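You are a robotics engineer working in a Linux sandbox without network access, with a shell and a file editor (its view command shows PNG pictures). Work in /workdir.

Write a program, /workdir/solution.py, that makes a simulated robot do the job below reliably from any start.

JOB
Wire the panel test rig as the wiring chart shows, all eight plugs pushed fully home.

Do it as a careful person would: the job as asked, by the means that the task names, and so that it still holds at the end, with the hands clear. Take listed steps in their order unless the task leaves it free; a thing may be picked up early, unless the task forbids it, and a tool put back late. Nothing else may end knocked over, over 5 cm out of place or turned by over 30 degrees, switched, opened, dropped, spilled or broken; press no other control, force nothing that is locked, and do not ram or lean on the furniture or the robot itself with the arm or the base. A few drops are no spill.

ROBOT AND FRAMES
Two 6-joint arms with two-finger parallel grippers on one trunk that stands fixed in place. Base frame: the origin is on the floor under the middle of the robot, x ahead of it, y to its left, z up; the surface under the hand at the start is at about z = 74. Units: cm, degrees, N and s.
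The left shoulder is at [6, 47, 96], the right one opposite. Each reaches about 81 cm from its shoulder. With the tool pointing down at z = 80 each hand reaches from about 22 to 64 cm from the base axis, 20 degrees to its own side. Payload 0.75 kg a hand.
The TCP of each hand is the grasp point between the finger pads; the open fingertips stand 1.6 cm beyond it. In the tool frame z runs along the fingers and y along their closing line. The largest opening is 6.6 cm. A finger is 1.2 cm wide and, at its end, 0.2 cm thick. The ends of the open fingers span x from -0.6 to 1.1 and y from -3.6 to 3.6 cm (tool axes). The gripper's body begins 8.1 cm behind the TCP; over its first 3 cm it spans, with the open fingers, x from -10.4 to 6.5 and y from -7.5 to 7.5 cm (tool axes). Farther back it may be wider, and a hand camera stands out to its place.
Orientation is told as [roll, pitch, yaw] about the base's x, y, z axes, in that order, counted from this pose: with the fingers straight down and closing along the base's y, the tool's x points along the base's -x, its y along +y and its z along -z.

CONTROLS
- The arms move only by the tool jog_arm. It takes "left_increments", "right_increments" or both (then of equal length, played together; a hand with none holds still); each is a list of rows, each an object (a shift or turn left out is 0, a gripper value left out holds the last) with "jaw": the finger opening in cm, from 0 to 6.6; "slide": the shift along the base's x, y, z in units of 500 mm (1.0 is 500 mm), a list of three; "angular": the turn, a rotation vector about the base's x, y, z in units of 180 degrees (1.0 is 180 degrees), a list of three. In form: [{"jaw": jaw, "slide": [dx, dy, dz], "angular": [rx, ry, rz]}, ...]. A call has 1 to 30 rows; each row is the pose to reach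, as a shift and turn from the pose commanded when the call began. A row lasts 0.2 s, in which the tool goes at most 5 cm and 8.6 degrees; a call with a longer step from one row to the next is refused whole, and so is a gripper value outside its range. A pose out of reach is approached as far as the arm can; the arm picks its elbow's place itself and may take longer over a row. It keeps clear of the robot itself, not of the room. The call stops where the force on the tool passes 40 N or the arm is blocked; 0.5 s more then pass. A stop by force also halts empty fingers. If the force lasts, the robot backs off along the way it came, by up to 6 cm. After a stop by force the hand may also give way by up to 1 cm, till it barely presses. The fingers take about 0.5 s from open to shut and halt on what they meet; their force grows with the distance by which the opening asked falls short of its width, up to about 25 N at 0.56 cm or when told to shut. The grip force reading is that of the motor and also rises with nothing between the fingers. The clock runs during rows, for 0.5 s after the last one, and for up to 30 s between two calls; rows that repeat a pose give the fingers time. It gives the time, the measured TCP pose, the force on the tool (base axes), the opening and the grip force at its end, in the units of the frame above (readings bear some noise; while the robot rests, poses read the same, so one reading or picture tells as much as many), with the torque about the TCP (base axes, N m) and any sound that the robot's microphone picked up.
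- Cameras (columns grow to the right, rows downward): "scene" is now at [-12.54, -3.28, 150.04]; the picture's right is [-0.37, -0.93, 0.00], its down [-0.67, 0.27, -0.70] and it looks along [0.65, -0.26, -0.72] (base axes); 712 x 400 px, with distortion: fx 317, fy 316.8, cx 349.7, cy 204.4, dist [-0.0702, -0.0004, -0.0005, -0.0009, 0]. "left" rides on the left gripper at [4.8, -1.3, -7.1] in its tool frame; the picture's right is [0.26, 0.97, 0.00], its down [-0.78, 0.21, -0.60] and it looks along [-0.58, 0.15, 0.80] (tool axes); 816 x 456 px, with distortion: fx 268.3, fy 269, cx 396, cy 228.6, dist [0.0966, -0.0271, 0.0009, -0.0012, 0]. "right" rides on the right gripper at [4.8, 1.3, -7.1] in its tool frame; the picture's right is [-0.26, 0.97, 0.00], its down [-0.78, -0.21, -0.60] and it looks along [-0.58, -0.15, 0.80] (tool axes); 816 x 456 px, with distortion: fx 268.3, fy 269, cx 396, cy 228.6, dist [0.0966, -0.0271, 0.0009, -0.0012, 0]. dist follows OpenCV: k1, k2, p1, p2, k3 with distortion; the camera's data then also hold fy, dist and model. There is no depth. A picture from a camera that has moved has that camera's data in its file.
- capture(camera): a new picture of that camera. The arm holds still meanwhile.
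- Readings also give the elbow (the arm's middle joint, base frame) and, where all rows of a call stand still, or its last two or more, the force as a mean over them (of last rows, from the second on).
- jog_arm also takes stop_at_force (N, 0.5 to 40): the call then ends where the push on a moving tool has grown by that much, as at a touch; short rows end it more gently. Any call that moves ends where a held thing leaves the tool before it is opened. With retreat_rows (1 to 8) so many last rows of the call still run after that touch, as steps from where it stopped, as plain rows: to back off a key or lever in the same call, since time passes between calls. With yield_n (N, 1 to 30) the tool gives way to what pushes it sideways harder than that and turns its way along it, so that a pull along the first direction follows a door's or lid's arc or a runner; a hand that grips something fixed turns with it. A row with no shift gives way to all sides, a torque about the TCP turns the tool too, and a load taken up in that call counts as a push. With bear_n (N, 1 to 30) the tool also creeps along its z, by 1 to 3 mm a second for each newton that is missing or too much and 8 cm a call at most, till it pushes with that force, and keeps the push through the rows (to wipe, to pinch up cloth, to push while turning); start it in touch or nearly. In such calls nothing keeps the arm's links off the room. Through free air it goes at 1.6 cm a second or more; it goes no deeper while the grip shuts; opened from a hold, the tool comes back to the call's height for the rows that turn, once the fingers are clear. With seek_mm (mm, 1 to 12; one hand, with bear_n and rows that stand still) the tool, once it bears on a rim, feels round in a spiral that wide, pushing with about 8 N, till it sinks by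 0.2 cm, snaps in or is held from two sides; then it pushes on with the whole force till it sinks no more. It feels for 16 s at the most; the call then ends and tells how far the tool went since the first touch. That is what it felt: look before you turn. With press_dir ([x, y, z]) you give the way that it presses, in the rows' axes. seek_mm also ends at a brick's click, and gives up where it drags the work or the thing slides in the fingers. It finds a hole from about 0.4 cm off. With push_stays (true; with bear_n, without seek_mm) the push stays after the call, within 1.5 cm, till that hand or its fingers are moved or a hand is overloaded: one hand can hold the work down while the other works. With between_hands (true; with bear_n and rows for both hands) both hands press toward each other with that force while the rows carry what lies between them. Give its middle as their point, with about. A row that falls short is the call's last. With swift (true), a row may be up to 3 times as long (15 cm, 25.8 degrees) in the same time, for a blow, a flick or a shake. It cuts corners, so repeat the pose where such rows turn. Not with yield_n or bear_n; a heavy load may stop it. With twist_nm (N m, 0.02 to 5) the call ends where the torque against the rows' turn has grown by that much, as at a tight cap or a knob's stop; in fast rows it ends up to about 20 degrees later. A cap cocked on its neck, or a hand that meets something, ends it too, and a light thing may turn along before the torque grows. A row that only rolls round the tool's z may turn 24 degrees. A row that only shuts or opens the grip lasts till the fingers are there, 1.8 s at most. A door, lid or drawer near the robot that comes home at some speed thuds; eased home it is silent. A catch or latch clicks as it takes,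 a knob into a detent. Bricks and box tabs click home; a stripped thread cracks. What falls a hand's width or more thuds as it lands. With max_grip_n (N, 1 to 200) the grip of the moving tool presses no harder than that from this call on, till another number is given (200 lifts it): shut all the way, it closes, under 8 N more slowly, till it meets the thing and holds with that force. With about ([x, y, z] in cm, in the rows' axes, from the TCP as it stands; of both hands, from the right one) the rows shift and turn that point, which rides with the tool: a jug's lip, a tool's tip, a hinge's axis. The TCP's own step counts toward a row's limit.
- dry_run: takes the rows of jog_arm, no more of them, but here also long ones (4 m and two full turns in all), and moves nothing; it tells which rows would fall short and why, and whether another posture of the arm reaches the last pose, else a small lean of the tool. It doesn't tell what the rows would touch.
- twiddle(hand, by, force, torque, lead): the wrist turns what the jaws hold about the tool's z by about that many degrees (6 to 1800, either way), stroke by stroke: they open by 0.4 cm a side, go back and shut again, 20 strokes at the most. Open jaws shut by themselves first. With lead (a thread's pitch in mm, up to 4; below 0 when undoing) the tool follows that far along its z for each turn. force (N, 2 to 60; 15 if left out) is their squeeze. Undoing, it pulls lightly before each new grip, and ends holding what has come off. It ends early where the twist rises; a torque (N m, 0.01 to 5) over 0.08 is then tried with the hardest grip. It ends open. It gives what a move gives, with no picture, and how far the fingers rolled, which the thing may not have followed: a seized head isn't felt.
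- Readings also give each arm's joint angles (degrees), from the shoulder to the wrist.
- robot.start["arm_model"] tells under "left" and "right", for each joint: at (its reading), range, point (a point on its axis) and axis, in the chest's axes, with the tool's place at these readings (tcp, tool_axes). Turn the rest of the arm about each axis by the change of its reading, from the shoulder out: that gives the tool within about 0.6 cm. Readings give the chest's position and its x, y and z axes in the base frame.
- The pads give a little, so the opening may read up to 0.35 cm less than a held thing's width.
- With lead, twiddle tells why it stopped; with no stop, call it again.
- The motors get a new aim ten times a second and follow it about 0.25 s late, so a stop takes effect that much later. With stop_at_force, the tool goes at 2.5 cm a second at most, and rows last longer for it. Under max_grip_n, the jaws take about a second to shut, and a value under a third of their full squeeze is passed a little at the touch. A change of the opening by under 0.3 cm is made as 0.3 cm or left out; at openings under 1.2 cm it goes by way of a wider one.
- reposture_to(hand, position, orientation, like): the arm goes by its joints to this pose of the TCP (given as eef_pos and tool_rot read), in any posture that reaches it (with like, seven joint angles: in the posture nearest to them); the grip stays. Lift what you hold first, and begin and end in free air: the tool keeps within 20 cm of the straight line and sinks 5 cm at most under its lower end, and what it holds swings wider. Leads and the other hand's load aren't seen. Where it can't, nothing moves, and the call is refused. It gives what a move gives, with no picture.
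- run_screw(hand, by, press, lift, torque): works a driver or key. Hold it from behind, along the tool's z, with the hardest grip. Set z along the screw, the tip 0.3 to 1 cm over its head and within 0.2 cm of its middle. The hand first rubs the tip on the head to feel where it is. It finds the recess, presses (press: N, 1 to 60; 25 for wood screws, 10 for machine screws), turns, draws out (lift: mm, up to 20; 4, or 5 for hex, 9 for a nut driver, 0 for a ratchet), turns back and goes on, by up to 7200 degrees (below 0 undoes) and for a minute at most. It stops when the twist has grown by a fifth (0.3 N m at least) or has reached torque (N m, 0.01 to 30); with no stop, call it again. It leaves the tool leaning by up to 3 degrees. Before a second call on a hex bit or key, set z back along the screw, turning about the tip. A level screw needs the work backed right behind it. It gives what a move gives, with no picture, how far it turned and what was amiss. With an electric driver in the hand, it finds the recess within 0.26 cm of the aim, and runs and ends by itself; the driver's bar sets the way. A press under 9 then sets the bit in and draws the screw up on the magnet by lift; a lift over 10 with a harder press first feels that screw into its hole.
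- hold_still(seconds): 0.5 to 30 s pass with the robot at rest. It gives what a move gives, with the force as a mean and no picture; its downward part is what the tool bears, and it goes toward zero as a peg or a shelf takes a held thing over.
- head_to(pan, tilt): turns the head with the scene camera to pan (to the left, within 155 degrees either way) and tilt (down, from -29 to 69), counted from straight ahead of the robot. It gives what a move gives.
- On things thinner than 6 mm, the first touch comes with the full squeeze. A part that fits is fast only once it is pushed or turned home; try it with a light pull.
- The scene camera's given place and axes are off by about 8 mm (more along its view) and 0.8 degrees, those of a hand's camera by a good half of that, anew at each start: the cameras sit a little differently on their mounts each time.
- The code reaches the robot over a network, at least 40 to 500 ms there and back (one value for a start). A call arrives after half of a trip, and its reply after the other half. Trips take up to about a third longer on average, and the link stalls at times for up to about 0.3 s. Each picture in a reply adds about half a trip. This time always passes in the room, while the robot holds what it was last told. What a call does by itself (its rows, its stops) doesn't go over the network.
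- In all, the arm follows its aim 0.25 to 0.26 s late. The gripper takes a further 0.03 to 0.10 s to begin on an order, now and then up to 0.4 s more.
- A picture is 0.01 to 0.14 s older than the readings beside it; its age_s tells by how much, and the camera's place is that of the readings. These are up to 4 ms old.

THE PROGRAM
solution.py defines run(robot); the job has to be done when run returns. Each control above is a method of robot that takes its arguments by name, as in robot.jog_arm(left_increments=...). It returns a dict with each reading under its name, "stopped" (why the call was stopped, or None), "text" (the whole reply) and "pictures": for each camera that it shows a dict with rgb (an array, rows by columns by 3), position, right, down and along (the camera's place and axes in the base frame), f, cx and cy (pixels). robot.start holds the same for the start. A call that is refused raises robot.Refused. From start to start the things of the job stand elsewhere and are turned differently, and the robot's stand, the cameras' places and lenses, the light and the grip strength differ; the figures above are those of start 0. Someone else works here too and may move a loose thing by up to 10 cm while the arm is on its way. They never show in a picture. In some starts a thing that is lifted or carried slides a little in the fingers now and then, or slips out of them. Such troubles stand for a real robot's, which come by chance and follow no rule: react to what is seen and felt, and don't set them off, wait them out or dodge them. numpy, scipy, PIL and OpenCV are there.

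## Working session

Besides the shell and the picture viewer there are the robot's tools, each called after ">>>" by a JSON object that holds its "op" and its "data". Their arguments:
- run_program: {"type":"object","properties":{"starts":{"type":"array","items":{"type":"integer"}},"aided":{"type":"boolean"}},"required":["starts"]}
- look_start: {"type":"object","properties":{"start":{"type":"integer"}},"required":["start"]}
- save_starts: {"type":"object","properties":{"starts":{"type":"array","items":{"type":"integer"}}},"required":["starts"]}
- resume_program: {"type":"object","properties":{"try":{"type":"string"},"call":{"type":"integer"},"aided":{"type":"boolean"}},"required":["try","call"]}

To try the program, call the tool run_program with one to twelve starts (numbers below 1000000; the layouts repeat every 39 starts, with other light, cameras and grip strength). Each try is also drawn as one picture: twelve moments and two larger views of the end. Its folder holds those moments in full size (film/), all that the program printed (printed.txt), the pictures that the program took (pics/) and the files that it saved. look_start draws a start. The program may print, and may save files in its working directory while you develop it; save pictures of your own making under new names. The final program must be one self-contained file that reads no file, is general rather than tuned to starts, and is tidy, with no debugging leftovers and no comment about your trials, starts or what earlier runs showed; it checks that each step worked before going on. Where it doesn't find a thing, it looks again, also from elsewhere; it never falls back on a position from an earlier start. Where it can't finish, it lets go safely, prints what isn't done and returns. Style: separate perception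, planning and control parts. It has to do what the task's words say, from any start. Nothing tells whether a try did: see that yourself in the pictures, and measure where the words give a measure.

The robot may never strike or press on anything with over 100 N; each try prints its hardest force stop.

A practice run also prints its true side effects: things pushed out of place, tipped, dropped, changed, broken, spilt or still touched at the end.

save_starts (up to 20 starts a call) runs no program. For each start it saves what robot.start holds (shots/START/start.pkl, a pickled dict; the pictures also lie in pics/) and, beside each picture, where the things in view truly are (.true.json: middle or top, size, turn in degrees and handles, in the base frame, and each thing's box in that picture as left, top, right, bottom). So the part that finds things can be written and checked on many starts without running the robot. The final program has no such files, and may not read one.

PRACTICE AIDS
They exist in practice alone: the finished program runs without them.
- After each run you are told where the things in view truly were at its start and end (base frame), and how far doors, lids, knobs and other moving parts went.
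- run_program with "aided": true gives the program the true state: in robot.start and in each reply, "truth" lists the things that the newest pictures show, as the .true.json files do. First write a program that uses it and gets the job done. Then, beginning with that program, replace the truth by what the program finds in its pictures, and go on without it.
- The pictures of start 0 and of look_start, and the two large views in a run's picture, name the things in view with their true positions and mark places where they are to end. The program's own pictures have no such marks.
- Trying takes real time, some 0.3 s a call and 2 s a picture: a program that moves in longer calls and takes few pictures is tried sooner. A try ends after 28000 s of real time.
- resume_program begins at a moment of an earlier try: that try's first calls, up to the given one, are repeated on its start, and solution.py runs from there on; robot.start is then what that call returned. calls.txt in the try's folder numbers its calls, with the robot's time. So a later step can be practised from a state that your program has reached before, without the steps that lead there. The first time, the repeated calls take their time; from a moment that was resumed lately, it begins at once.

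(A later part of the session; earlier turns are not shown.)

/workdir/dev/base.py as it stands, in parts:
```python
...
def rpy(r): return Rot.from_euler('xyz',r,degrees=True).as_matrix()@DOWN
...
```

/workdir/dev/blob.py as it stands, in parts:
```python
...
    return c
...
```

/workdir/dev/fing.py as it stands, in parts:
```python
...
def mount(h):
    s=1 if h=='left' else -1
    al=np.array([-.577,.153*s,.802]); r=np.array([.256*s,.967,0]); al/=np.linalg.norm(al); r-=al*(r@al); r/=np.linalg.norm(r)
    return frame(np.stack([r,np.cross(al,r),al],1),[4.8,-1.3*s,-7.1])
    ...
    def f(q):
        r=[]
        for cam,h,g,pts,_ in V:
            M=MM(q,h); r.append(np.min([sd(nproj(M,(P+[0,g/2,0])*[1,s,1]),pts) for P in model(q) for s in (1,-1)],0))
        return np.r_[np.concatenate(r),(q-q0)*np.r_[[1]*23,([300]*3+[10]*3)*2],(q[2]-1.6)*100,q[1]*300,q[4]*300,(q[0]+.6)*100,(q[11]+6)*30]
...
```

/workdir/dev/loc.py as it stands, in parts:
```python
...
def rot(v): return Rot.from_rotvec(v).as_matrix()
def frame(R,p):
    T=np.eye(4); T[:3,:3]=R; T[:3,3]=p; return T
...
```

```bash
cd /workdir; cat dev/plug.py dev/fing.py dev/mountcal.py dev/blob.py dev/mont.py
```

```text
from loc import *
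import itertools
KINDS={'blue':dict(w=2.6,h=1.2,tip=(0.9,1.7,0.48),ch=(-.3,-.7,1)),
 'red':dict(w=1.3,h=1.3,tip=(1.0,0.55),ch=(1,-.6,-.4)),
 'white':dict(w=1.6,h=1.2,tip=(0.9,.9,.75),ch=(1.2,0,-.7)),
 'yellow':dict(w=1.2,h=1.2,tip=(1.4,.35),ch=(.5,.5,-1))}
def sphere(n=400):
    i=np.arange(n)+.5; z=1-2*i/n; a=i*2.39996; return np.c_[np.sqrt(1-z*z)*np.cos(a),np.sqrt(1-z*z)*np.sin(a),z]
SPH=sphere()
def ring(x,r):
    a=np.linspace(0,2*np.pi,32,endpoint=False); return np.c_[0*a+x,r*np.cos(a),r*np.sin(a)]
def parts(k,L=2.8,r=.25,dw=0,c0=.42,c1=.27):
    k=KINDS[k]; half=np.array([L,k['w']+dw,k['h']+dw])/2-r
    body=np.sign(SPH)*half+SPH*r-[L/2,0,0]
    cone=np.r_[ring(-L,c0),ring(-L-1,c1)]
    t=k['tip']
    if len(t)==2: tip=np.r_[ring(0,t[1]/2),SPH*t[1]/2+[t[0]-t[1]/2,0,0]]
    else: tip=np.array(list(itertools.product([0,t[0]],[-t[1]/2,t[1]/2],[-t[2]/2,t[2]/2])))
    return [body,cone,tip]
def outline(cam,P,ps,which=(0,1),step=1.5):
    """P: plug->camera. returns 3d points (plug frame), image normals"""
    hulls=[]
    for p in ps:
        Y=p@P[:3,:3].T+P[:3,3]; n=(Y[:,:2]/Y[:,2:]*cam.f).astype(np.float32); i=cv2.convexHull(n,returnPoints=False).ravel(); hulls.append((p[i],n[i]))
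    X=[];Tn=[];Id=[]
    for a in which:
        p,n=hulls[a]; p=np.r_[p,p[:1]]; n=np.r_[n,n[:1]]; s=np.r_[0,np.cumsum(np.linalg.norm(np.diff(n,axis=0),axis=1))]
        t=np.arange(0,s[-1],step); ip=lambda t,A: np.stack([np.interp(t%s[-1],s,A[:,j]) for j in range(A.shape[1])],1)
        x=ip(t,p); m=ip(t,n); keep=np.ones(len(t),bool)
        for b in range(len(ps)):
            if b!=a and b<2: keep&=np.array([cv2.pointPolygonTest(hulls[b][1],(float(u),float(v)),True)<-1.5 for u,v in m])
        if a==1: keep&=x[:,0]>p[:,0].min()+.08
        X.append(x[keep]); Tn.append((ip(t+.7,p)-ip(t-.7,p))[keep]); Id.append(np.full(keep.sum(),a))
    X=np.concatenate(X);Tn=np.concatenate(Tn); C=np.linalg.inv(P)
    uv=cam.project(C,X); d=cam.project(C,X+Tn*.1)-uv; d/=np.linalg.norm(d,axis=1,keepdims=True)+1e-12
    return X,uv,np.c_[d[:,1],-d[:,0]],np.concatenate(Id)
def chan(cam,k): return cv2.GaussianBlur(cam.rgb.astype(np.float32)@np.array(KINDS[k]['ch'],np.float32),(0,0),.7)
def edges(ch,uv,n,r):
    t=np.arange(-r-1,r+1.01,.5); q=(uv[:,None]+t[None,:,None]*n[:,None]).astype(np.float32)
    p=cv2.remap(ch,q[...,0],q[...,1],cv2.INTER_LINEAR,borderMode=cv2.BORDER_CONSTANT,borderValue=float('nan'))
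    g=(p[:,:-2]-p[:,2:]); t=t[1:-1]; bad=np.isnan(g).any(1); g=np.nan_to_num(g)
    j=(g*np.exp(-.5*(t/r)**2))[:,1:-1].argmax(1)+1; i=np.arange(len(g)); a,b,c=g[i,j-1],g[i,j],g[i,j+1]
    off=np.clip(.5*(a-c)/np.minimum(a-2*b+c,-1e-6),-1,1)
    return t[j]+.5*off,np.where(bad,0,np.maximum(b,0))
def draw(cam,P,ps,im=None,s=4):
    X,uv,n,_=outline(cam,P,ps,(0,1,2)); c=uv.mean(0).astype(int); h=75
    M=np.array([[-s,0,(h+c[0])*s],[0,-s,(h+c[1])*s]],float)
    v=cv2.warpAffine(cam.rgb if im is None else im,M,(2*h*s,2*h*s),flags=cv2.INTER_CUBIC)
    for p in uv@M[:,:2].T+M[:,2]: cv2.circle(v,(int(round(p[0])),int(round(p[1]))),0,(0,255,0),-1)
    return v
import sys,glob,pickle,time; sys.path.insert(0,'dev')
from plug import *
from blob import load
from PIL import Image
from scipy.optimize import least_squares
def mount(h):
    s=1 if h=='left' else -1
    al=np.array([-.577,.153*s,.802]); r=np.array([.256*s,.967,0]); al/=np.linalg.norm(al); r-=al*(r@al); r/=np.linalg.norm(r)
    return frame(np.stack([r,np.cross(al,r),al],1),[4.8,-1.3*s,-7.1])
def sd(P,pts):
    hl=cv2.convexHull(P.astype(np.float32),returnPoints=False).ravel(); a=P[hl]; d=np.roll(a,-1,0)-a; n=np.c_[d[:,1],-d[:,0]]; n/=np.linalg.norm(n,axis=1,keepdims=True)+1e-9
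    return (pts@n.T-(a*n).sum(1)).max(1)
def nproj(M,X):
    Y=(X-M[:3,3])@M[:3,:3]; return Y[:,:2]/np.maximum(Y[:,2:],.15)*268.6
if __name__=='__main__':
    fs=sorted(glob.glob('runs/008_start0/pics/*t.png'))[2:]
    gaps=np.repeat([6.6,5.52,4.48,3.52,2.6,1.8,1.2,0],2); V=[]
    for f,g in zip(fs,gaps):
        if g==0: continue
        cam=Cam(load(f)); h='left' if 'left' in f else 'right'
        G=cv2.GaussianBlur(cam.rgb.astype(np.float32).mean(2),(0,0),.8); m=cv2.morphologyEx((G<95).astype(np.uint8),cv2.MORPH_OPEN,np.ones((3,3),np.uint8))
        cs=[c[:,0] for c in cv2.findContours(m,cv2.RETR_EXTERNAL,cv2.CHAIN_APPROX_NONE)[0] if cv2.contourArea(c)>8000]
        p=np.concatenate(cs).astype(float); p=p[(p[:,0]>3)&(p[:,0]<812)&(p[:,1]<452)&(p[:,1]>140)]
        if h=='left': p=p[p[:,0]<530]
        if g>5:
            ln=(p[:,0]>650)&(p[:,1]>260) if h=='right' else (p[:,0]<165)&(p[:,1]>260); p=p[~ln]
            if h=='right': p=p[~((p[:,0]<270)&(p[:,1]>440))]
        tipw=np.where(p[:,1]<250,2,6); p=p[np.arange(len(p))%tipw==0]
        gx,gy=[cv2.Sobel(G,-1,*a)[p[:,1].astype(int),p[:,0].astype(int)] for a in ((1,0),(0,1))]; n=np.c_[gx,gy]; n/=np.linalg.norm(n,axis=1,keepdims=True)+1e-9
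        e,_=edges(-G,p,n,3); p=p+n*e[:,None]
        V.append((cam,h,g,cam.rays(p)[:,:2]*268.6,p))
    A=np.array([[-.6,0,1.6],[.6,0,1.6],[.6,.2,1.6],[-1.7,0,-6],[1.6,0,-5],[1.5,2.4,-4]])
    def cyl(b):
        a=np.linspace(0,2*np.pi,16,endpoint=False)
        return np.r_[np.c_[b[0]+b[2]*np.cos(a),0*a+b[3],b[1]+b[2]*np.sin(a)],np.c_[b[0]+b[2]*np.cos(a),0*a+b[4],b[1]+b[2]*np.sin(a)]]
    Bc=np.array([.6,-5.6,1.6,.5,3.2]); Cc=np.array([[2,.3,-6],[2,3,-6],[0,.3,-6],[0,3,-6],[2,.3,-7],[2,3,-7]])
    q0=np.r_[A.ravel(),Bc,np.zeros(12)]
    def model(q):
        b=q[18:23]; return [q[:18].reshape(-1,3),cyl(b)]
    def MM(q,h):
        d=q[-12:-6] if h=='left' else q[-6:]; M=mount(h); return frame(rot(d[:3])@M[:3,:3],M[:3,3]+d[3:])
    def f(q):
        r=[]
        for cam,h,g,pts,_ in V:
            M=MM(q,h); r.append(np.min([sd(nproj(M,(P+[0,g/2,0])*[1,s,1]),pts) for P in model(q) for s in (1,-1)],0))
        return np.r_[np.concatenate(r),(q-q0)*np.r_[[1]*23,([300]*3+[10]*3)*2],(q[2]-1.6)*100,q[1]*300,q[4]*300,(q[0]+.6)*100,(q[11]+6)*30]
    q=q0
    for fs_ in (10,3,1,.5):
        s=least_squares(f,q,loss='cauchy',f_scale=fs_,max_nfev=40); q=s.x; print(np.median(np.abs(s.fun)))
    np.set_printoptions(suppress=True); print(np.round(q[:18].reshape(-1,3),3),np.round(q[18:23],3),np.round(q[-12:],4))
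    ims=[]
    for cam,h,g,pts,p in [V[i] for i in (0,1,6,7,8,9,12,13)]:
        uv=np.stack(np.meshgrid(np.arange(816.),np.arange(456.)),-1).reshape(-1,2); n=cam.rays(uv)[:,:2]*268.6
        D=np.min([sd(nproj(MM(q,h),(P+[0,g/2,0])*[1,s,1]),n) for P in model(q) for s in (1,-1)],0).reshape(456,816)
        im=cam.rgb.copy(); im[np.abs(D)<.7]=(255,0,0); ims.append(im[::-1,::-1])
    Image.fromarray(np.vstack([np.hstack(ims[i:i+2]) for i in range(0,8,2)])).save('view/a.png')
from fing import *
WEDGE=np.array([[-.6,0,1.6],[.376,0,1.625],[.354,.166,1.702],[-2.976,.67,-5.],[2.231,.574,-4.458],[1.46,2.527,-3.646]])
def finger_edges(gap,upto=1.,W=WEDGE):
    X=[];Tn=[];C=[]
    for s in (1,-1):
        P=(W+[0,gap/2,0])*[1,s,1]
        for a,b,lo,hi,n in [(0,3,.02,.85*upto,40),(0,1,.15,.85,10),(2,5,.03,.7*upto,40)]:
            t=np.linspace(lo,hi,n)[:,None]; X.append(P[a]+t*(P[b]-P[a])); Tn.append(np.tile(P[b]-P[a],(n,1))); C.append(np.tile(P[[0,1,3,5]].mean(0),(n,1)))
    return map(np.concatenate,(X,Tn,C))
def calibrate(shots,M0,W=WEDGE):
    M=M0.copy(); chs=[-np.log(cv2.GaussianBlur(c.rgb.astype(np.float32).mean(2),(0,0),.9)+25) for c,g in shots]
    for r,upto in [(24,.45),(16,.6),(10,.8),(6,1),(4,1),(3,1),(2,1)]:
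        A=[];B=[];G=[]
        for (cam,gap),ch in zip(shots,chs):
            X,Tn,C=finger_edges(gap,upto,W); uv=cam.project(M,X); d=cam.project(M,X+.01*Tn)-uv; n=np.c_[d[:,1],-d[:,0]]/np.linalg.norm(d,axis=1)[:,None]
            n*=np.sign((n*(uv-cam.project(M,X+.05*(C-X)))).sum(1))[:,None]
            e,g=edges(ch,uv,n,r)
            A.append(np.stack([((cam.project(frame(rot(q[:3])@M[:3,:3],M[:3,3]+q[3:]),X)-uv)*n).sum(1)/1e-4 for q in np.eye(6)*1e-4],1));B.append(e);G.append(g)
        A,B,G=map(np.concatenate,(A,B,G)); q=np.zeros(6); P=np.diag(1/np.array([.008]*3+[.4]*3)**2)
        e0=np.r_[Rot.from_matrix(M0[:3,:3]@M[:3,:3].T).as_rotvec(),M0[:3,3]-M[:3,3]]
        for k in np.geomspace(r,max(r/5,.5),6):
            w=np.clip(G/.2,0,1)**2/(1+((B-A@q)/k)**2)**2/max(k,1)**2/5
            q=np.linalg.solve(A.T@(A*w[:,None])+P,A.T@(w*B)+P@e0)
        M=frame(rot(q[:3])@M[:3,:3],M[:3,3]+q[3:])
    return M,np.mean((np.abs(B-A@q)<1)&(G>.05))
if __name__=='__main__':
    np.set_printoptions(suppress=True,precision=2,linewidth=200); R={}
    off=np.array([.4,0,-.15])
    for s in range(39):
        d=pickle.load(open(f'shots/{s}/start.pkl','rb')); o=[]
        for h in ['left','right']:
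            M0=mount(h); M,q=calibrate([(Cam(d['pictures'][h]),6.6)],M0,WEDGE+off); v=np.r_[Rot.from_matrix(M[:3,:3]@M0[:3,:3].T).as_rotvec(degrees=True),M[:3,3]-M0[:3,3]]
            o+=[v,round(q,2)]
            if q>.8: R.setdefault(h,[]).append(v)
        print(s,*o)
    for h in R: print(h,np.mean(R[h],0),np.std(R[h],0))
import cv2,numpy as np,json,glob,sys
from PIL import Image
def load(f):
    im=np.array(Image.open(f).convert('RGB')); c=json.load(open(f[:-4]+'.json')); c['rgb']=im
    for k in ['position','right','down','along','dist']: c[k]=np.array(c[k],float)
    return c
def blobs(im,k=31):
    g=im.astype(np.float32).mean(2); g=cv2.GaussianBlur(g,(0,0),0.6)
    bg=cv2.morphologyEx(g,cv2.MORPH_CLOSE,cv2.getStructuringElement(cv2.MORPH_ELLIPSE,(k,k)))
    d=1-g/np.maximum(bg,1); d[bg<80]=0
    n,l,st,c=cv2.connectedComponentsWithStats((d>0.45).astype(np.uint8))
    return [(c[i],st[i]) for i in range(1,n) if 8<st[i,4]<1500]
if __name__=='__main__':
    fs=sorted(glob.glob('runs/004_start0/pics/0*_right.png'))[1:]
    ims=[]
    for f in fs:
        im=load(f)['rgb']; B=blobs(im); v=np.ascontiguousarray(im[::-1,::-1])
        for c,st in B:
            if st[4]/(st[2]*st[3])>0.55 and st[4]>15:
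                p=(int(815-c[0]),int(455-c[1])); cv2.putText(v,f"{c[0]:.0f},{c[1]:.0f}",(p[0]+5,p[1]+18),0,0.4,(255,0,255),1); cv2.circle(v,p,2,(255,0,255),-1)
        cv2.putText(v,f[-13:],(5,15),0,0.5,(0,255,0),1)
        ims.append(v)
    Image.fromarray(np.vstack([np.hstack(ims[i:i+2]) for i in range(0,10,2)])).save('view/a.png')
import sys,glob
from PIL import Image, ImageDraw
def mont(files,out,cols=2,rot=True,scale=1,crop=None):
    ims=[]
    for f in files:
        im=Image.open(f).convert('RGB')
        if rot and 'scene' not in f: im=im.rotate(180)
        if crop: im=im.crop(crop)
        if scale!=1: im=im.resize((int(im.width*scale),int(im.height*scale)),Image.BICUBIC)
        ImageDraw.Draw(im).text((3,3),f.split('/')[-1],fill=(255,0,255))
        ims.append(im)
    w=max(i.width for i in ims);h=max(i.height for i in ims)
    W=Image.new('RGB',(w*cols,h*((len(ims)+cols-1)//cols)))
    for i,im in enumerate(ims): W.paste(im,(w*(i%cols),h*(i//cols)))
    W.save(out)
if __name__=='__main__':
    import argparse
    a=argparse.ArgumentParser();a.add_argument('out');a.add_argument('files',nargs='+');a.add_argument('-c',type=int,default=2);a.add_argument('-s',type=float,default=1);a.add_argument('--crop');a.add_argument('--norot',action='store_true')
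    a=a.parse_args()
    mont(a.files,a.out,a.c,not a.norot,a.s,tuple(map(int,a.crop.split(','))) if a.crop else None)
```

```bash
cd /workdir; cat dev/t1.py dev/e2.py dev/e3.py dev/t3.py; ls runs/006_start0 runs/006_start0/pics runs/007_start37; python3 -c "
import pickle
d=pickle.load(open('shots/0/start.pkl','rb'))
print(d.keys()); print(d['arm_model']); print(d['text'])
"; cat shots/0/pics/*scene.true.json
```

```text
import sys,glob,pickle,time; sys.path.insert(0,'dev')
from loc import *
from blob import load
res={}
for run,O in [('007_start37',[52.8,-7.5,75.]),('004_start0',[59.1,-21.3,75.]),('006_start0',[59.1,-21.3,75.])]:
    C={}
    for f in sorted(glob.glob(f'runs/{run}/pics/*t.png'))[2:]:
        cam=Cam(load(f)); h=f[-8:-4]; Tr=frame(np.eye(3),-np.array(O))@cam.read
        t=time.time()
        if h in C: T0=frame(C[h][0]@Tr[:3,:3],Tr[:3,3]+C[h][1]); c=coarse(cam,T0,1.5,(-2,0,2),(-.5,0,.5))
        else: T0=Tr; c=coarse(cam,T0,3,range(-6,7,3),(-1,0,1),(-4,0,4))
        T,q,cov=refine(cam,c[0][1],T0,[.05]*3+[1]*3)
        if cov is None: print(f,'none'); continue
        d=(T[:3,:3]@Tr[:3,:3].T,T[:3,3]-Tr[:3,3])
        if q[0]>0.9: C[h]=d; res[f]=(T,cov)
        sd=np.sqrt(np.diag(cov))
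        print(f[5:8],f[-13:],np.round(q,3),np.round(d[1],2),np.round(Rot.from_matrix(d[0]).as_rotvec(degrees=True),1),np.round(np.degrees(sd[:3]),2),np.round(sd[3:],3),round(time.time()-t,2))
pickle.dump(res,open('dev/poses.pkl','wb'))
def tr(o,name):
    return [(t['centre'],t.get('yaw'),t.get('tilt'),t.get('foot_top_z')) for t in o.get('truth',[]) if t['name']==name]
def run(robot):
    b=B(robot)
    rig=[t for t in robot.start['truth'] if 'rig' in t['name']][0]
    cx,cy=rig['centre'][:2]
    b.goto('left',[34,20,100],rpy([0,0,0]))
    for name,y,pitch,sy in [('white plug',-25.8,0,-24),('yellow plug',-43.8,-30,-40),('red plug',-16.8,-15,-12)]:
        R=rpy([0,pitch,0]); z=R[:,2]
        g=np.array([49.3,y,75.25+abs(np.sin(np.radians(pitch)))*0.6])-1.6*z
        b.goto('right',g+[0,0,5],R,it=2,jaw=3.5)
        b.cap('right')
        o=b.goto('right',g+[0,0,1],R,it=1)
        o=b.goto('right',g,R,it=1,step=.3); print(o['right_eef_pos'],g,o['right_force'])
        b.cap('right')
        o=b.rel('right',[0,0,0],jaw=0,hold=4); print(o['right_finger_gap'],o['right_grip_force'])
        o=b.cap('right'); print(tr(o,name))
        b.rel('right',[0,0,2.5])
        o=b.cap('right'); print(tr(o,name))
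        b.rel('right',[3,sy-y,0])
        o=b.cap('right'); print(tr(o,name),b.last['right_eef_pos'],b.last['right_tool_rot'],o.keys(),o['text'])
        b.rel('right',[-3,y-sy,0])
        b.rel('right',[0,0,-2.5])
        b.rel('right',[0,0,0],jaw=3.5,hold=3)
        b.rel('right',[0,0,6])
    b.save()
def run(robot):
    b=B(robot)
    rig=[t for t in robot.start['truth'] if 'rig' in t['name']][0]
    cx,cy=rig['centre'][:2]
    b.goto('left',[34,40,102],rpy([0,0,0]))
    for h,ys,sg in [('right',[-30,-25,-20,-15,-10,-5,0,5,10],-1),('left',[30,25,20,15,10,5,0,-5],1)]:
        for y in ys:
            o=b.goto(h,[cx+7,cy+y,86],rpy([0,-45,0])); b.cap(h); print(h,o[h+'_eef_pos'],o[h+'_tool_rot'],o['stopped'],o[h+'_joint angles'])
        for y in ys[::-1]:
            o=b.goto(h,[cx+5,cy+y+2,80.5],rpy([0,-10,0])); b.cap(h); print(h,o[h+'_eef_pos'],o[h+'_tool_rot'],o['stopped'],o[h+'_joint angles'])
        b.rel(h,[-2,0,8])
        for y in ys[::2]:
            o=b.goto(h,[cx+2,cy+y,94],rpy([0,-30,0])); b.cap(h); print(h,o[h+'_eef_pos'],o[h+'_tool_rot'],o['stopped'],o[h+'_joint angles'])
        b.goto(h,[34,40*sg,102],rpy([0,0,0]))
    b.save()
import sys,glob,pickle,time; sys.path.insert(0,'dev')
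from plug import *
from blob import load
from PIL import Image
from scipy.optimize import least_squares
res=pickle.load(open('dev/poses.pkl','rb'))
pl=[('blue',31.5),('blue',22.5),('red',13.5),('red',4.5),('white',-4.5),('white',-13.5),('yellow',-22.5),('yellow',-31.5)]
V=[]
for f,(T,cov) in res.items():
    if '006_' in f[:10] or np.degrees(np.sqrt(np.diag(cov))[:3]).max()>.2: continue
    cam=Cam(load(f)); m=cam.dark()[1]
    for k,y in pl:
        uv=cam.project(T,np.array([[-6.4,(y-1.1)/1.013,.7],[-9.2,(y-1.1)/1.013,.7]]))
        if (uv>15).all() and (uv<[800,440]).all() and all(m[int(v)-12:int(v)+12,int(u)-12:int(u)+12].min()>0 for u,v in uv): V.append((cam,T,k,y,chan(cam,k),f))
print(len(V))
q=np.array([1.013,3.0,-6.5,1.1,2.8,.25,0,.42,.27])
def PP(q,T,k,y):
    U=T.copy(); U[:3,3]=(T[:3,3]-[0,0,3])*q[0]+[0,0,q[1]]
    return np.linalg.inv(U)@frame(np.eye(3),[q[2],y-q[3],KINDS[k]['h']/2])
for r in (6,4,3,2,2,2):
    A=[];B=[];W=[];idx=[]
    for vi,(cam,T,k,y,ch,f) in enumerate(V):
        P=PP(q,T,k,y); ps=parts(k,*q[4:]); X,uv,n,Id=outline(cam,P,ps); e,g=edges(ch,uv,n,r)
        J=np.zeros((len(X),len(q)))
        for j in range(4):
            d=q.copy(); d[j]+=1e-4; J[:,j]=((cam.project(np.linalg.inv(PP(d,T,k,y)),X)-uv)*n).sum(1)/1e-4
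        for j in range(4,len(q)):
            d=q.copy(); d[j]+=.02; ps2=parts(k,*d[4:])
            for a in (0,1):
                u1=cam.project(np.linalg.inv(P),ps[a]);u2=cam.project(np.linalg.inv(P),ps2[a]); nn=n[Id==a]
                J[Id==a,j]=((u2@nn.T).max(0)-(u1@nn.T).max(0))/.02
        w=(g>0.4*np.median(g))/(1+(e/(r/3))**2); A.append(J);B.append(e);W.append(w)
    AA,BB,WW=map(np.concatenate,(A,B,W)); q+=np.linalg.solve(AA.T@(AA*WW[:,None])+1e-3*np.eye(len(q)),AA.T@(WW*BB)); print(np.round(q,4),np.median(np.abs(BB)))
for k in KINDS: print(k,np.median(np.concatenate([b for b,v in zip(B,V) if v[2]==k])))
ims=[draw(cam,PP(q,T,k,y),parts(k,*q[4:]),s=3) for cam,T,k,y,ch,f in V[::max(1,len(V)//16)]][:16]
Image.fromarray(np.vstack([np.hstack(ims[i:i+4]) for i in range(0,16,4)])).save('view/a.png')
runs/006_start0:
calls.txt
film
film.png
log.pkl
pics
printed.txt
solution.py

runs/006_start0/pics:
000_left.json
000_left.png
000_right.json
000_right.png
000_scene.json
000_scene.png
005_right.json
005_right.png
008_right.json
008_right.png
011_right.json
011_right.png
013_right.json
013_right.png
015_right.json
015_right.png
024_right.json
024_right.png
027_right.json
027_right.png
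030_right.json
030_right.png
032_right.json
032_right.png
034_right.json
034_right.png
043_right.json
043_right.png
046_right.json
046_right.png
049_right.json
049_right.png
051_right.json
051_right.png
053_right.json
053_right.png

runs/007_start37:
calls.txt
film
film.png
log.pkl
pics
printed.txt
solution.py
dict_keys(['stopped', 'text', 'time', 'left_eef_pos', 'left_tool_rot', 'left_force', 'left_moment', 'left_finger_gap', 'left_grip_force', 'left_joint angles', 'left_elbow', 'right_eef_pos', 'right_tool_rot', 'right_force', 'right_moment', 'right_finger_gap', 'right_grip_force', 'right_joint angles', 'right_elbow', 'chest position', 'chest axes', 'head pan, tilt', 'pictures', 'arm_model'])
{'left': {'at': [54.86, 30.65, 0.0, 55.53, 0.01, 95.23, 54.51], 'range': [[-175.0, 175.0], [-104.0, 70.0], [0.0, 0.0], [2.0, 178.0], [-175.0, 175.0], [-105.0, 126.0], [-175.0, 175.0]], 'point': [[6.0, 47.0, -4.81], [6.0, 47.0, 0.0], [6.0, 47.0, 0.0], [17.75, 30.31, 22.77], [29.24, 13.99, 24.11], [34.98, 5.83, 24.78], [34.83, 6.04, 14.31]], 'axis': [[0.0, 0.0, -1.0], [0.8178, 0.5756, 0.0], [0.0, 0.0, 0.0], [0.8178, 0.5756, 0.0], [-0.5743, 0.8159, -0.0668], [0.8178, 0.5755, -0.0002], [0.0143, -0.0199, 0.9997]], 'slides': [False, False, False, False, False, False, False], 'tcp': [34.7, 6.23, 4.81], 'tool_axes': [[-0.9999, 0.0053, 0.0136], [0.0056, 0.9998, 0.0199], [-0.0135, 0.0199, -0.9997]]}, 'right': {'at': [50.45, 9.26, 0.0, 72.18, 0.08, 99.79, 50.08], 'range': [[-175.0, 175.0], [-104.0, 70.0], [0.0, 0.0], [2.0, 178.0], [-175.0, 175.0], [-105.0, 126.0], [-175.0, 175.0]], 'point': [[6.0, -47.0, -4.8], [6.0, -47.0, 0.0], [6.0, -47.0, 0.0], [12.82, -38.75, 28.65], [25.41, -23.5, 31.63], [31.71, -15.87, 33.12], [31.55, -16.04, 22.65]], 'axis': [[0.0, 0.0, 1.0], [-0.771, 0.6368, 0.0],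 [0.0, 0.0, 0.0], [-0.771, 0.6368, 0.0], [0.6297, 0.7625, 0.1489], [-0.7712, 0.6366, 0.0014], [-0.0147, -0.0156, -0.9998]], 'slides': [False, False, False, False, False, False, False], 'tcp': [31.42, -16.18, 13.15], 'tool_axes': [[-0.9999, -0.0057, 0.014], [-0.0059, 0.9999, -0.0155], [-0.0139, -0.0156, -0.9998]]}}
time: 0.0
left_eef_pos: [34.7, 6.24, 100.81]
left_tool_rot: [1.1, 0.8, -0.3]
left_force: [0.4, -0.2, -0.6]
left_moment: [0.01, 0.03, 0.01]
left_finger_gap: 6.6
left_grip_force: 0.0
left_joint angles: [54.9, 30.6, 0.0, 55.5, 0.0, 95.2, 54.5]
left_elbow: [17.79, 30.28, 118.78]
right_eef_pos: [31.43, -16.18, 109.16]
right_tool_rot: [-0.9, 0.8, 0.3]
right_force: [-0.7, -0.5, 0.4]
right_moment: [0.0, 0.02, 0.03]
right_finger_gap: 6.6
right_grip_force: 0.0
right_joint angles: [50.4, 9.3, 0.0, 72.2, 0.1, 99.8, 50.1]
right_elbow: [12.8, -38.69, 124.7]
chest position: [-0.01, 0.01, 96.01]
chest axes: [[1.0, 0.0, 0.0], [0.0, 1.0, 0.0], [0.0, 0.0, 1.0]]
head pan, tilt: [-21.9, 45.8]
{"time_s": 0.0, "things": [{"name": "blue signal lead", "centre": [40.0, 5.8, 75.3], "corners": [[36.3, 10.8, 75.2], [35.6, 1.4, 75.2], [48.0, 1.2, 75.6], [48.0, 10.2, 75.6]], "top_z": 75.6, "box": [225, 254, 270, 301]}, {"name": "blue plug", "centre": [50.2, 10.2, 75.6], "size": [2.6, 1.2, 4.7], "yaw": -90.0, "tilt": 90, "foot_top_z": [75.0, 76.2], "box": [221, 250, 232, 264]}, {"name": "blue plug", "centre": [50.2, 1.2, 75.6], "size": [2.6, 1.2, 4.7], "yaw": -90.0, "tilt": 90, "foot_top_z": [75.0, 76.2], "box": [251, 241, 263, 254]}, {"name": "red power lead", "centre": [40.0, -12.3, 75.3], "corners": [[35.9, -7.5, 75.2], [36.3, -17.3, 75.2], [48.0, -16.8, 75.6], [48.0, -7.8, 75.6]], "top_z": 75.6, "box": [289, 236, 334, 280]}, {"name": "red plug", "centre": [50.2, -7.8, 75.6], "size": [1.3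, 1.3, 4.8], "yaw": -90.0, "tilt": 90, "foot_top_z": [75.0, 76.3], "box": [284, 233, 290, 245]}, {"name": "red plug", "centre": [50.2, -16.8, 75.6], "size": [1.3, 1.3, 4.8], "yaw": -90.0, "tilt": 90, "foot_top_z": [75.0, 76.3], "box": [312, 225, 319, 236]}, {"name": "white lamp lead", "centre": [40.0, -30.2, 75.3], "corners": [[36.3, -25.3, 75.2], [35.6, -34.6, 75.2], [48.0, -34.8, 75.6], [48.0, -25.8, 75.6]], "top_z": 75.6, "box": [346, 219, 390, 259]}, {"name": "white plug", "centre": [50.1, -25.8, 75.6], "size": [1.6, 1.2, 4.7], "yaw": -90.0, "tilt": 90, "foot_top_z": [75.0, 76.2], "box": [338, 216, 347, 228]}, {"name": "white plug", "centre": [50.1, -34.8, 75.6], "size": [1.6, 1.2, 4.7], "yaw": -90.0, "tilt": 90, "foot_top_z": [75.0, 76.2], "box": [365, 208, 373, 219]}, {"name": "yellow keypad lead", "centre": [39.9, -48.2, 75.3], "corners": [[36.2, -43.2, 75.2], [35.6, -52.6, 75.2], [48.0, -52.8, 75.6], [48.0, -43.8, 75.6]], "top_z": 75.6, "box": [396, 203, 442, 240]}, {"name": "yellow plug", "centre": [50.4, -43.8, 75.6], "size": [1.2, 1.2, 5.2], "yaw": -90.0, "tilt": 90, "foot_top_z": [75.0, 76.2], "box": [390, 201, 398, 212]}, {"name": "yellow plug", "centre": [50.4, -52.8, 75.6], "size": [1.2, 1.2, 5.2], "yaw": -90.0, "tilt": 90, "foot_top_z": [75.0, 76.2], "box": [414, 194, 422, 204]}, {"name": "panel test rig", "centre": [49.1, -21.3, 78.3], "size": [80.0, 32.0, 8.6], "yaw": -90.0, "tilt": 0, "foot_top_z": [74.0, 82.6], "box": [193, 160, 468, 322]}]}
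```

View /workdir/start0/pics/000_scene.png

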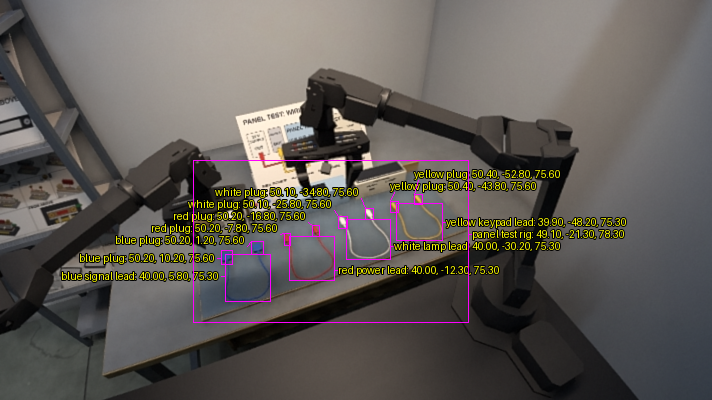

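```bash
cd /workdir; ls runs/007_start37/pics/*.png | head -60 | tr '\n' ' '; python3 dev/mont.py view/a.png -c 2 runs/006_start0/pics/005_right.png runs/006_start0/pics/008_right.png runs/006_start0/pics/011_right.png runs/006_start0/pics/015_right.png runs/006_start0/pics/046_right.png runs/006_start0/pics/053_right.png
```

```text
runs/007_start37/pics/000_left.png runs/007_start37/pics/000_right.png runs/007_start37/pics/000_scene.png runs/007_start37/pics/004_right.png runs/007_start37/pics/006_right.png runs/007_start37/pics/008_right.png runs/007_start37/pics/011_right.png runs/007_start37/pics/013_right.png runs/007_start37/pics/015_right.png runs/007_start37/pics/018_right.png runs/007_start37/pics/020_right.png runs/007_start37/pics/022_right.png runs/007_start37/pics/025_right.png runs/007_start37/pics/027_right.png runs/007_start37/pics/029_right.png runs/007_start37/pics/032_right.png runs/007_start37/pics/034_right.png runs/007_start37/pics/036_right.png runs/007_start37/pics/039_right.png runs/007_start37/pics/041_right.png runs/007_start37/pics/043_right.png runs/007_start37/pics/047_right.png runs/007_start37/pics/049_right.png runs/007_start37/pics/052_right.png runs/007_start37/pics/054_right.png runs/007_start37/pics/056_right.png runs/007_start37/pics/060_left.png runs/007_start37/pics/062_left.png runs/007_start37/pics/065_left.png runs/007_start37/pics/067_left.png runs/007_start37/pics/070_left.png runs/007_start37/pics/072_left.png runs/007_start37/pics/074_left.png runs/007_start37/pics/077_left.png runs/007_start37/pics/079_left.png runs/007_start37/pics/081_left.png runs/007_start37/pics/084_left.png runs/007_start37/pics/086_left.png runs/007_start37/pics/088_left.png runs/007_start37/pics/091_left.png runs/007_start37/pics/093_left.png runs/007_start37/pics/095_left.png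 runs/007_start37/pics/099_left.png runs/007_start37/pics/101_left.png runs/007_start37/pics/104_left.png runs/007_start37/pics/106_left.png 
```

View /workdir/view/a.png

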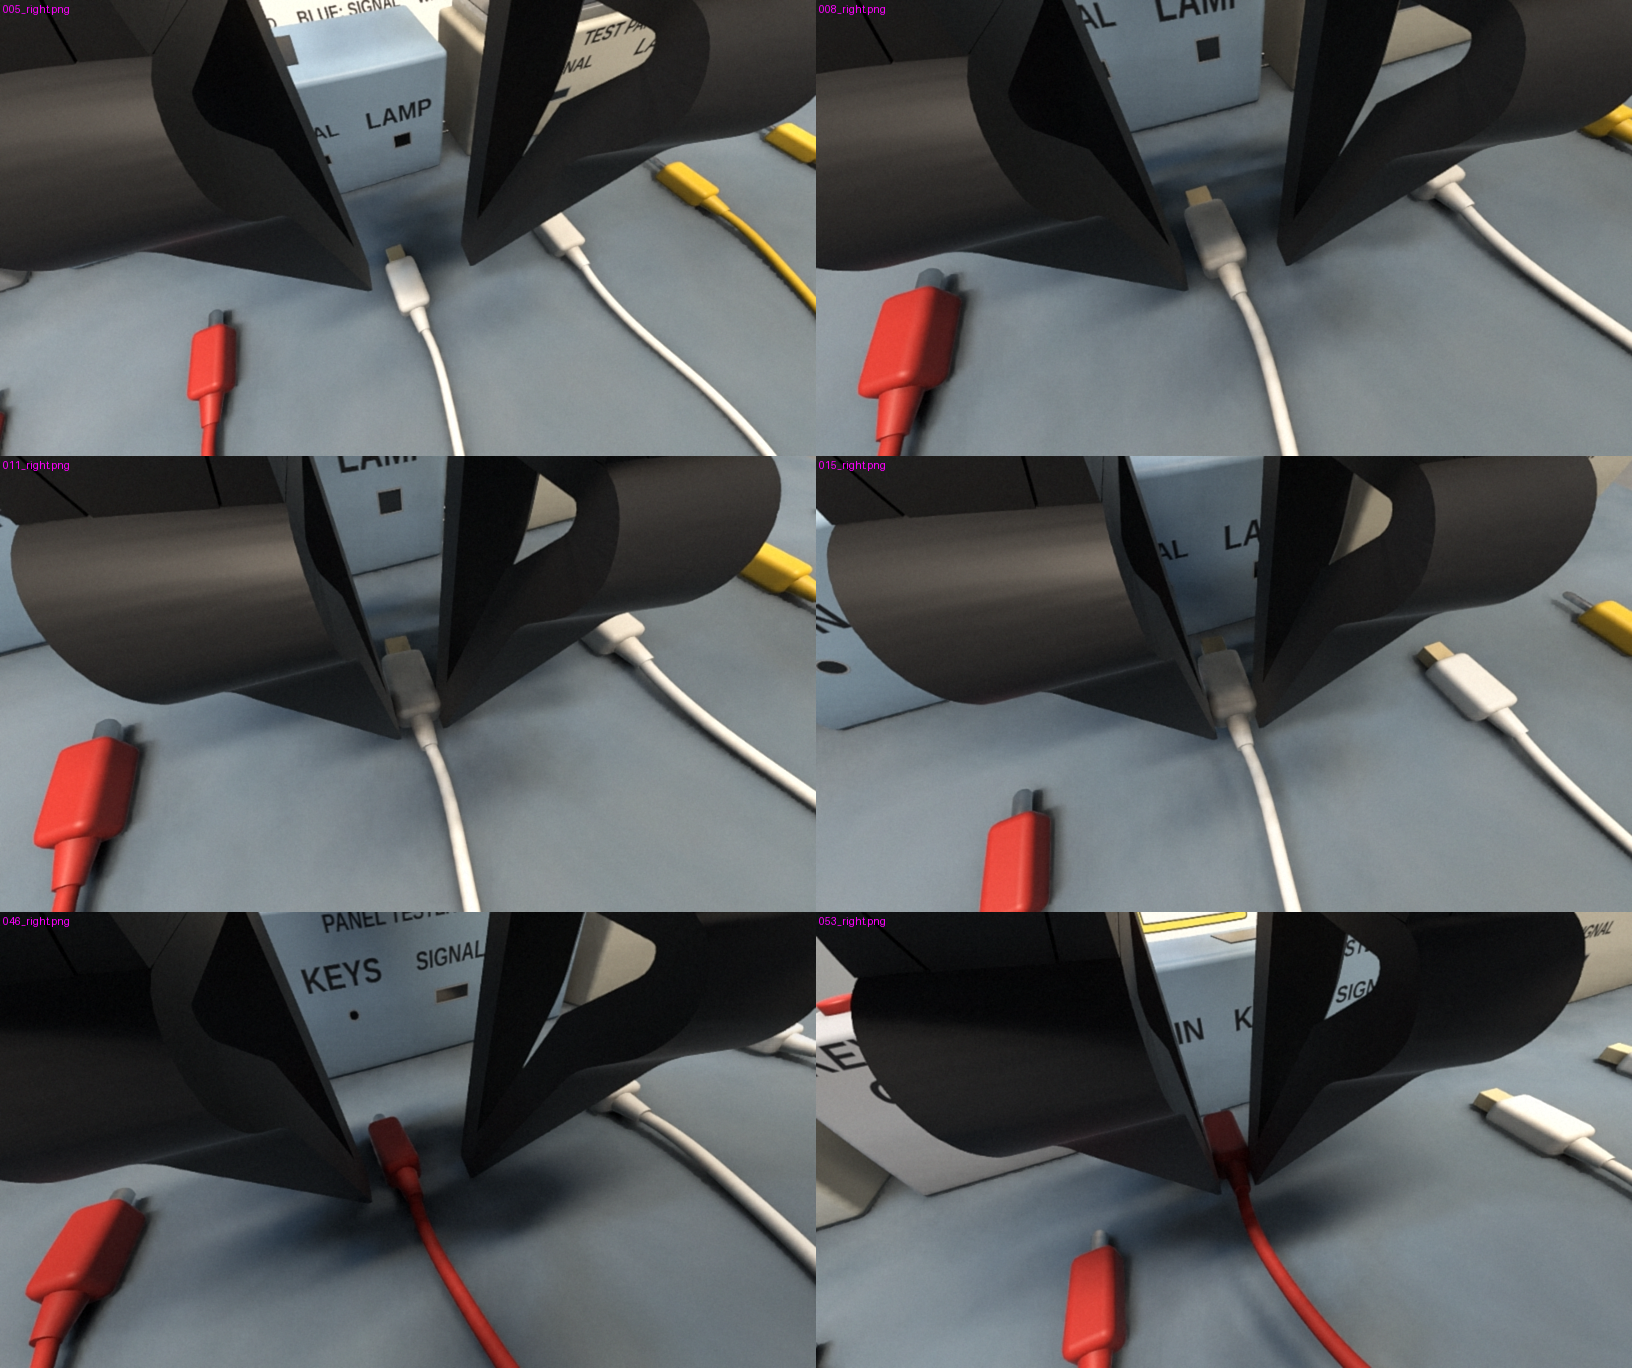

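```bash
cd /workdir; cat > dev/t4.py <<'E'
import sys,glob,pickle,time; sys.path.insert(0,'dev')
from loc import *
from fing import mount
from blob import load
from base import rpy
from scipy.optimize import least_squares
np.set_printoptions(suppress=True,precision=2,linewidth=200)
res=pickle.load(open('dev/poses.pkl','rb'))
log=pickle.load(open('runs/007_start37/log.pkl','rb'))
st=pickle.load(open('shots/37/start.pkl','rb'))
def fk(m,q):
    T=np.eye(4); ax=[];pt=[]
    for a,p,d in zip(np.array(m['axis']),np.array(m['point']),np.radians(np.array(q)-m['at'])):
        if not a.any(): continue
        a=a/np.linalg.norm(a); ax.append(T[:3,:3]@a); pt.append(T[:3,:3]@p+T[:3,3]+[0,0,96]); R=rot(a*d); T=T@frame(R,p-R@p)
    E=T@frame(np.array(m['tool_axes']).T,m['tcp']); E[2,3]+=96
    return E,np.array(ax),np.array(pt)
last=None; D={'left':[],'right':[]}
for i,(tag,o) in enumerate(log):
    if tag=='jog': prev=last; last=o; continue
    h=list(o['pictures'])[0]; f=f'runs/007_start37/pics/{i+1:03d}_{h}.png'
    if f not in res: print('miss',f); continue
    T,cov=res[f]; T=T.copy(); T[:3,3]=(T[:3,3]-[0,0,3])*1.01226+[0,.945,3.22]
    tool=frame(rpy(last[h+'_tool_rot']),last[h+'_eef_pos']); q=last[h+'_joint angles']
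    E,ax,pt=fk(st['arm_model'][h],q)
    dq=np.delete(np.array(q)-prev[h+'_joint angles'],2)
    print(f[-13:],E[:3,3]-tool[:3,3],Rot.from_matrix(E[:3,:3]@tool[:3,:3].T).as_rotvec(degrees=True),np.array(q),'out of reach' in last['text'])
    if 'out of reach' not in last['text']: D[h].append((T,cov,tool,ax,pt,dq,f))
pickle.dump(D,open('dev/D37.pkl','wb'))
E
python3 dev/t4.py; cat runs/007_start37/calls.txt | head -20
```

```text
miss runs/007_start37/pics/003_right.png
miss runs/007_start37/pics/005_right.png
miss runs/007_start37/pics/007_right.png
miss runs/007_start37/pics/009_right.png
011_right.png [ 0.01 -0.01 -0.01] [ 0.03 -0.02  0.02] [ 44.8  27.3   0.  103.4 -67.4  32.7  98.6] False
013_right.png [ 0.01  0.   -0.01] [-0.02 -0.02  0.1 ] [ 49.3  33.5   0.   93.2 -61.6  37.6  94.8] False
015_right.png [ 0.02 -0.01  0.05] [ 0.02 -0.04 -0.01] [ 53.3  39.4   0.   81.4 -55.7  43.7  89.9] False
miss runs/007_start37/pics/017_right.png
miss runs/007_start37/pics/019_right.png
miss runs/007_start37/pics/021_right.png
miss runs/007_start37/pics/023_right.png
miss runs/007_start37/pics/025_right.png
027_right.png [ 0.02  0.   -0.04] [-0.08 -0.04 -0.07] [43.7 46.8  0.  68.4 -7.9 58.6 47.3] False
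miss runs/007_start37/pics/029_right.png
miss runs/007_start37/pics/031_right.png
miss runs/007_start37/pics/033_right.png
miss runs/007_start37/pics/035_right.png
miss runs/007_start37/pics/037_right.png
miss runs/007_start37/pics/040_right.png
miss runs/007_start37/pics/042_right.png
miss runs/007_start37/pics/044_right.png
miss runs/007_start37/pics/046_right.png
miss runs/007_start37/pics/048_right.png
miss runs/007_start37/pics/051_left.png
miss runs/007_start37/pics/053_left.png
miss runs/007_start37/pics/055_left.png
miss runs/007_start37/pics/057_left.png
miss runs/007_start37/pics/059_left.png
miss runs/007_start37/pics/061_left.png
miss runs/007_start37/pics/063_left.png
/065_left.png [-0.06 -0.06 -0.03] [-0.03  0.01 -0.13] [ 60.6  70.8   0.   19.8 -41.4  69.   68.5] True
/067_left.png [-0.02 -0.03  0.05] [-0.04 -0.05 -0.  ] [ 60.6  70.4   0.   22.5 -41.1  67.7  68.9] True
miss runs/007_start37/pics/069_left.png
miss runs/007_start37/pics/071_left.png
miss runs/007_start37/pics/073_left.png
miss runs/007_start37/pics/075_left.png
/077_left.png [-0.03 -0.03 -0.01] [ 0.01 -0.03 -0.09] [40.4 40.2  0.  79.1 -7.8 53.  44.6] False
/079_left.png [-0.01 -0.03  0.01] [ 0.03  0.03 -0.1 ] [35.6 34.6  0.  89.2 -7.6 47.9 40.2] False
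/081_left.png [0.   0.03 0.  ] [-0.06  0.06  0.06] [30.4 31.5  0.  95.7 -7.2 44.5 35.2] False
/084_left.png [ 0.01 -0.03  0.01] [ 0.02 -0.02  0.06] [ 40.6  10.2   0.  105.2 -27.8  44.   56.6] False
/086_left.png [-0.01 -0.02 -0.01] [ 0.11  0.03 -0.02] [ 50.1  21.5   0.   88.4 -29.1  53.1  64.1] False
/088_left.png [-0.03  0.01  0.01] [-0.04 -0.03 -0.04] [ 57.2  38.    0.   60.8 -27.5  66.6  65.2] False
miss runs/007_start37/pics/090_left.png
1 1.7 s jog_arm
2 5.7 s jog_arm
3 6.0 s capture
4 7.5 s jog_arm
5 7.8 s capture
6 9.3 s jog_arm
7 9.7 s capture
8 11.2 s jog_arm
9 11.5 s capture
10 13.1 s jog_arm
11 13.4 s capture
12 14.9 s jog_arm
13 15.2 s capture
14 16.9 s jog_arm
15 17.2 s capture
16 18.7 s jog_arm
17 19.0 s capture
18 20.6 s jog_arm
19 20.9 s capture
20 22.4 s jog_arm
```

```bash
cd /workdir; sed -i "s#h=list(o\['pictures'\])\[0\]; f=f'runs/007_start37/pics/{i+1:03d}_{h}.png'#h=list(o['pictures'])[0]; f=FS.pop(0); assert h in f#; s#^last=None;#FS=sorted(glob.glob('runs/007_start37/pics/*t.png'))[2:]; last=None;#" dev/t4.py
cat >> dev/t4.py <<'E'
for h in D:
    V=D[h]; M0=mount(h)
    def model(x,v,use):
        T,cov,tool,ax,pt,dq,f=v
        g=np.array([0,0,-1.]); c=tool[:3,3]-tool[:3,2]*9
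        tq=np.array([a@np.cross(c-p,g) for a,p in zip(ax,pt)])/50
        d=x[:6]+use[0]*x[6:12]*tq+use[1]*x[12:18]*np.sign(dq)
        E=np.eye(4)
        for a,p,e in zip(ax,pt,d): R=rot(a*e); E=E@frame(R,p-R@p)
        M=frame(rot(x[18:21])@M0[:3,:3],M0[:3,3]+x[21:24])
        G=frame(rot([0,0,x[24]]),np.array([52.8,-8.4,75])+x[25:28])
        P=np.linalg.inv(G)@E@tool@M
        return np.r_[Rot.from_matrix(P[:3,:3]@T[:3,:3].T).as_rotvec(degrees=True),(P[:3,3]-T[:3,3])*10]
    for use in [(0,0),(1,0),(0,1),(1,1)]:
        sg=np.r_[[.05]*6,[.05]*6,[.01]*6,[.004]*3,[.4]*3,.05,1,1,.1]
        s=least_squares(lambda x: np.r_[np.concatenate([model(x,v,use)*[3,3,3,1,1,1] for v in V]),x/sg],np.zeros(28),loss='soft_l1')
        r=np.array([model(s.x,v,use) for v in V]); print(h,use,len(V),r.std(0),np.degrees(s.x[:6]),np.degrees(s.x[6:12]),np.degrees(s.x[12:18]),s.x[21:])
    print(r)
E
python3 dev/t4.py | grep -v png
```

```text
left (0, 0) 14 [0.18 0.09 0.33 0.34 0.78 0.28] [-0.54 -0.05 -0.33  1.32 -0.64  3.15] [ 0.  0. -0. -0.  0. -0.] [-0. -0. -0.  0. -0.  0.] [-0.18 -0.09  0.18 -0.   -0.66  0.72  0.08]
left (1, 0) 14 [0.19 0.08 0.32 0.31 0.81 0.23] [-0.55  0.3  -0.77  1.21 -0.61  3.12] [ 0.   -0.26  0.6   0.98 -0.64  0.01] [ 0.  0. -0. -0. -0.  0.] [-0.19 -0.09  0.18 -0.   -0.63  0.71  0.05]
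left (0, 1) 14 [0.16 0.09 0.32 0.26 0.86 0.27] [-0.51 -0.09 -0.29  1.2  -0.6   3.28] [-0. -0.  0.  0.  0.  0.] [ 0.02 -0.    0.   -0.02  0.14 -0.01] [-0.14 -0.09  0.21 -0.   -0.67  0.74  0.06]
left (1, 1) 14 [0.17 0.09 0.3  0.25 0.86 0.23] [-0.51  0.13 -0.34  1.08 -0.55  3.29] [ 0.   -0.16 -0.    1.14 -0.98  0.  ] [ 0.01 -0.   -0.01 -0.03  0.14 -0.02] [-0.14 -0.09  0.19 -0.   -0.66  0.73  0.04]
[[ 0.07  0.01 -0.05 -0.07 -1.06 -0.17]
 [ 0.12  0.05 -0.04  0.45  0.07 -0.01]
 [ 0.03  0.15 -0.08  0.29  0.05  0.11]
 [-0.18  0.03 -0.2  -0.17  0.17  0.26]
 [-0.08 -0.04 -0.06 -0.04  0.53 -0.08]
 [-0.07 -0.05  0.05 -0.07  0.27 -0.36]
 [-0.11 -0.05  0.03 -0.09  0.48  0.28]
 [-0.11 -0.12 -0.15 -0.38  0.69 -0.44]
 [-0.13  0.13 -0.09 -0.04  0.42  0.11]
 [ 0.1   0.07  0.1   0.08 -0.12 -0.06]
 [ 0.52  0.05  1.09 -0.38 -2.08  0.27]
 [ 0.16 -0.14  0.03 -0.19 -2.    0.11]
 [-0.    0.06 -0.04  0.35  0.06  0.01]
 [-0.02  0.1   0.02  0.23  0.25  0.36]]
right (0, 0) 21 [0.1  0.12 0.11 0.61 0.63 0.4 ] [-1.34  0.36 -0.62  2.58 -1.92 -1.  ] [ 0.  0.  0. -0.  0.  0.] [-0. -0. -0.  0. -0. -0.] [ 0.34 -0.05 -0.12 -0.01  0.4   0.72  0.01]
right (1, 0) 21 [0.11 0.09 0.11 0.53 0.56 0.26] [-1.32  0.52 -1.91  2.42 -1.98 -0.98] [ 0.   -0.14  1.96 -1.28 -1.25 -0.  ] [-0. -0.  0. -0. -0.  0.] [ 0.35 -0.07 -0.06 -0.01  0.49  0.77  0.01]
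right (0, 1) 21 [0.1  0.09 0.1  0.38 0.59 0.43] [-1.29  0.33 -0.75  2.26 -1.88 -0.85] [-0. -0.  0.  0.  0.  0.] [ 0.04  0.   -0.04  0.01  0.2   0.01] [ 0.38 -0.08 -0.02 -0.01  0.45  0.74 -0.01]
right (1, 1) 21 [0.1  0.08 0.11 0.35 0.54 0.27] [-1.31  0.2  -1.53  2.14 -1.94 -0.76] [ 0.    0.06  1.33 -1.67 -1.75  0.01] [ 0.04 -0.02 -0.04  0.04  0.19  0.04] [ 0.46 -0.09 -0.   -0.01  0.46  0.74  0.  ]
[[-0.07 -0.11  0.05  0.16  0.18 -0.17]
 [-0.13 -0.02 -0.05  0.19  0.18  0.31]
 [-0.07 -0.02  0.2   0.47  0.01  0.19]
 [ 0.01 -0.02  0.16  0.04 -0.08 -0.07]
 [ 0.03  0.06  0.08 -0.3   0.41  0.08]
 [ 0.05  0.04  0.03 -0.42  0.24 -0.36]
 [ 0.02  0.02  0.07 -0.46  0.23 -0.17]
 [ 0.04  0.05 -0.01 -0.26  0.25  0.05]
 [ 0.04  0.01 -0.05 -0.08  0.11 -0.26]
 [-0.07  0.06 -0.05  0.61  1.65  0.25]
 [ 0.18  0.08 -0.03 -0.59 -0.03  0.1 ]
 [ 0.15  0.06  0.05 -0.29 -0.14 -0.2 ]
 [ 0.1  -0.01  0.   -0.31  0.24 -0.72]
 [ 0.08  0.09 -0.05  0.05 -0.18  0.07]
 [ 0.03 -0.03 -0.04  0.11 -0.5  -0.03]
 [ 0.05 -0.03  0.23 -0.03 -1.4  -0.16]
 [-0.27 -0.2  -0.15 -0.01  0.34  0.42]
 [-0.11  0.06 -0.03 -0.09 -0.6  -0.17]
 [-0.11  0.13 -0.12  0.37 -0.41  0.25]
 [ 0.    0.12 -0.14  0.22 -0.36  0.16]
 [ 0.01  0.11 -0.23  0.81  0.04  0.39]]
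```

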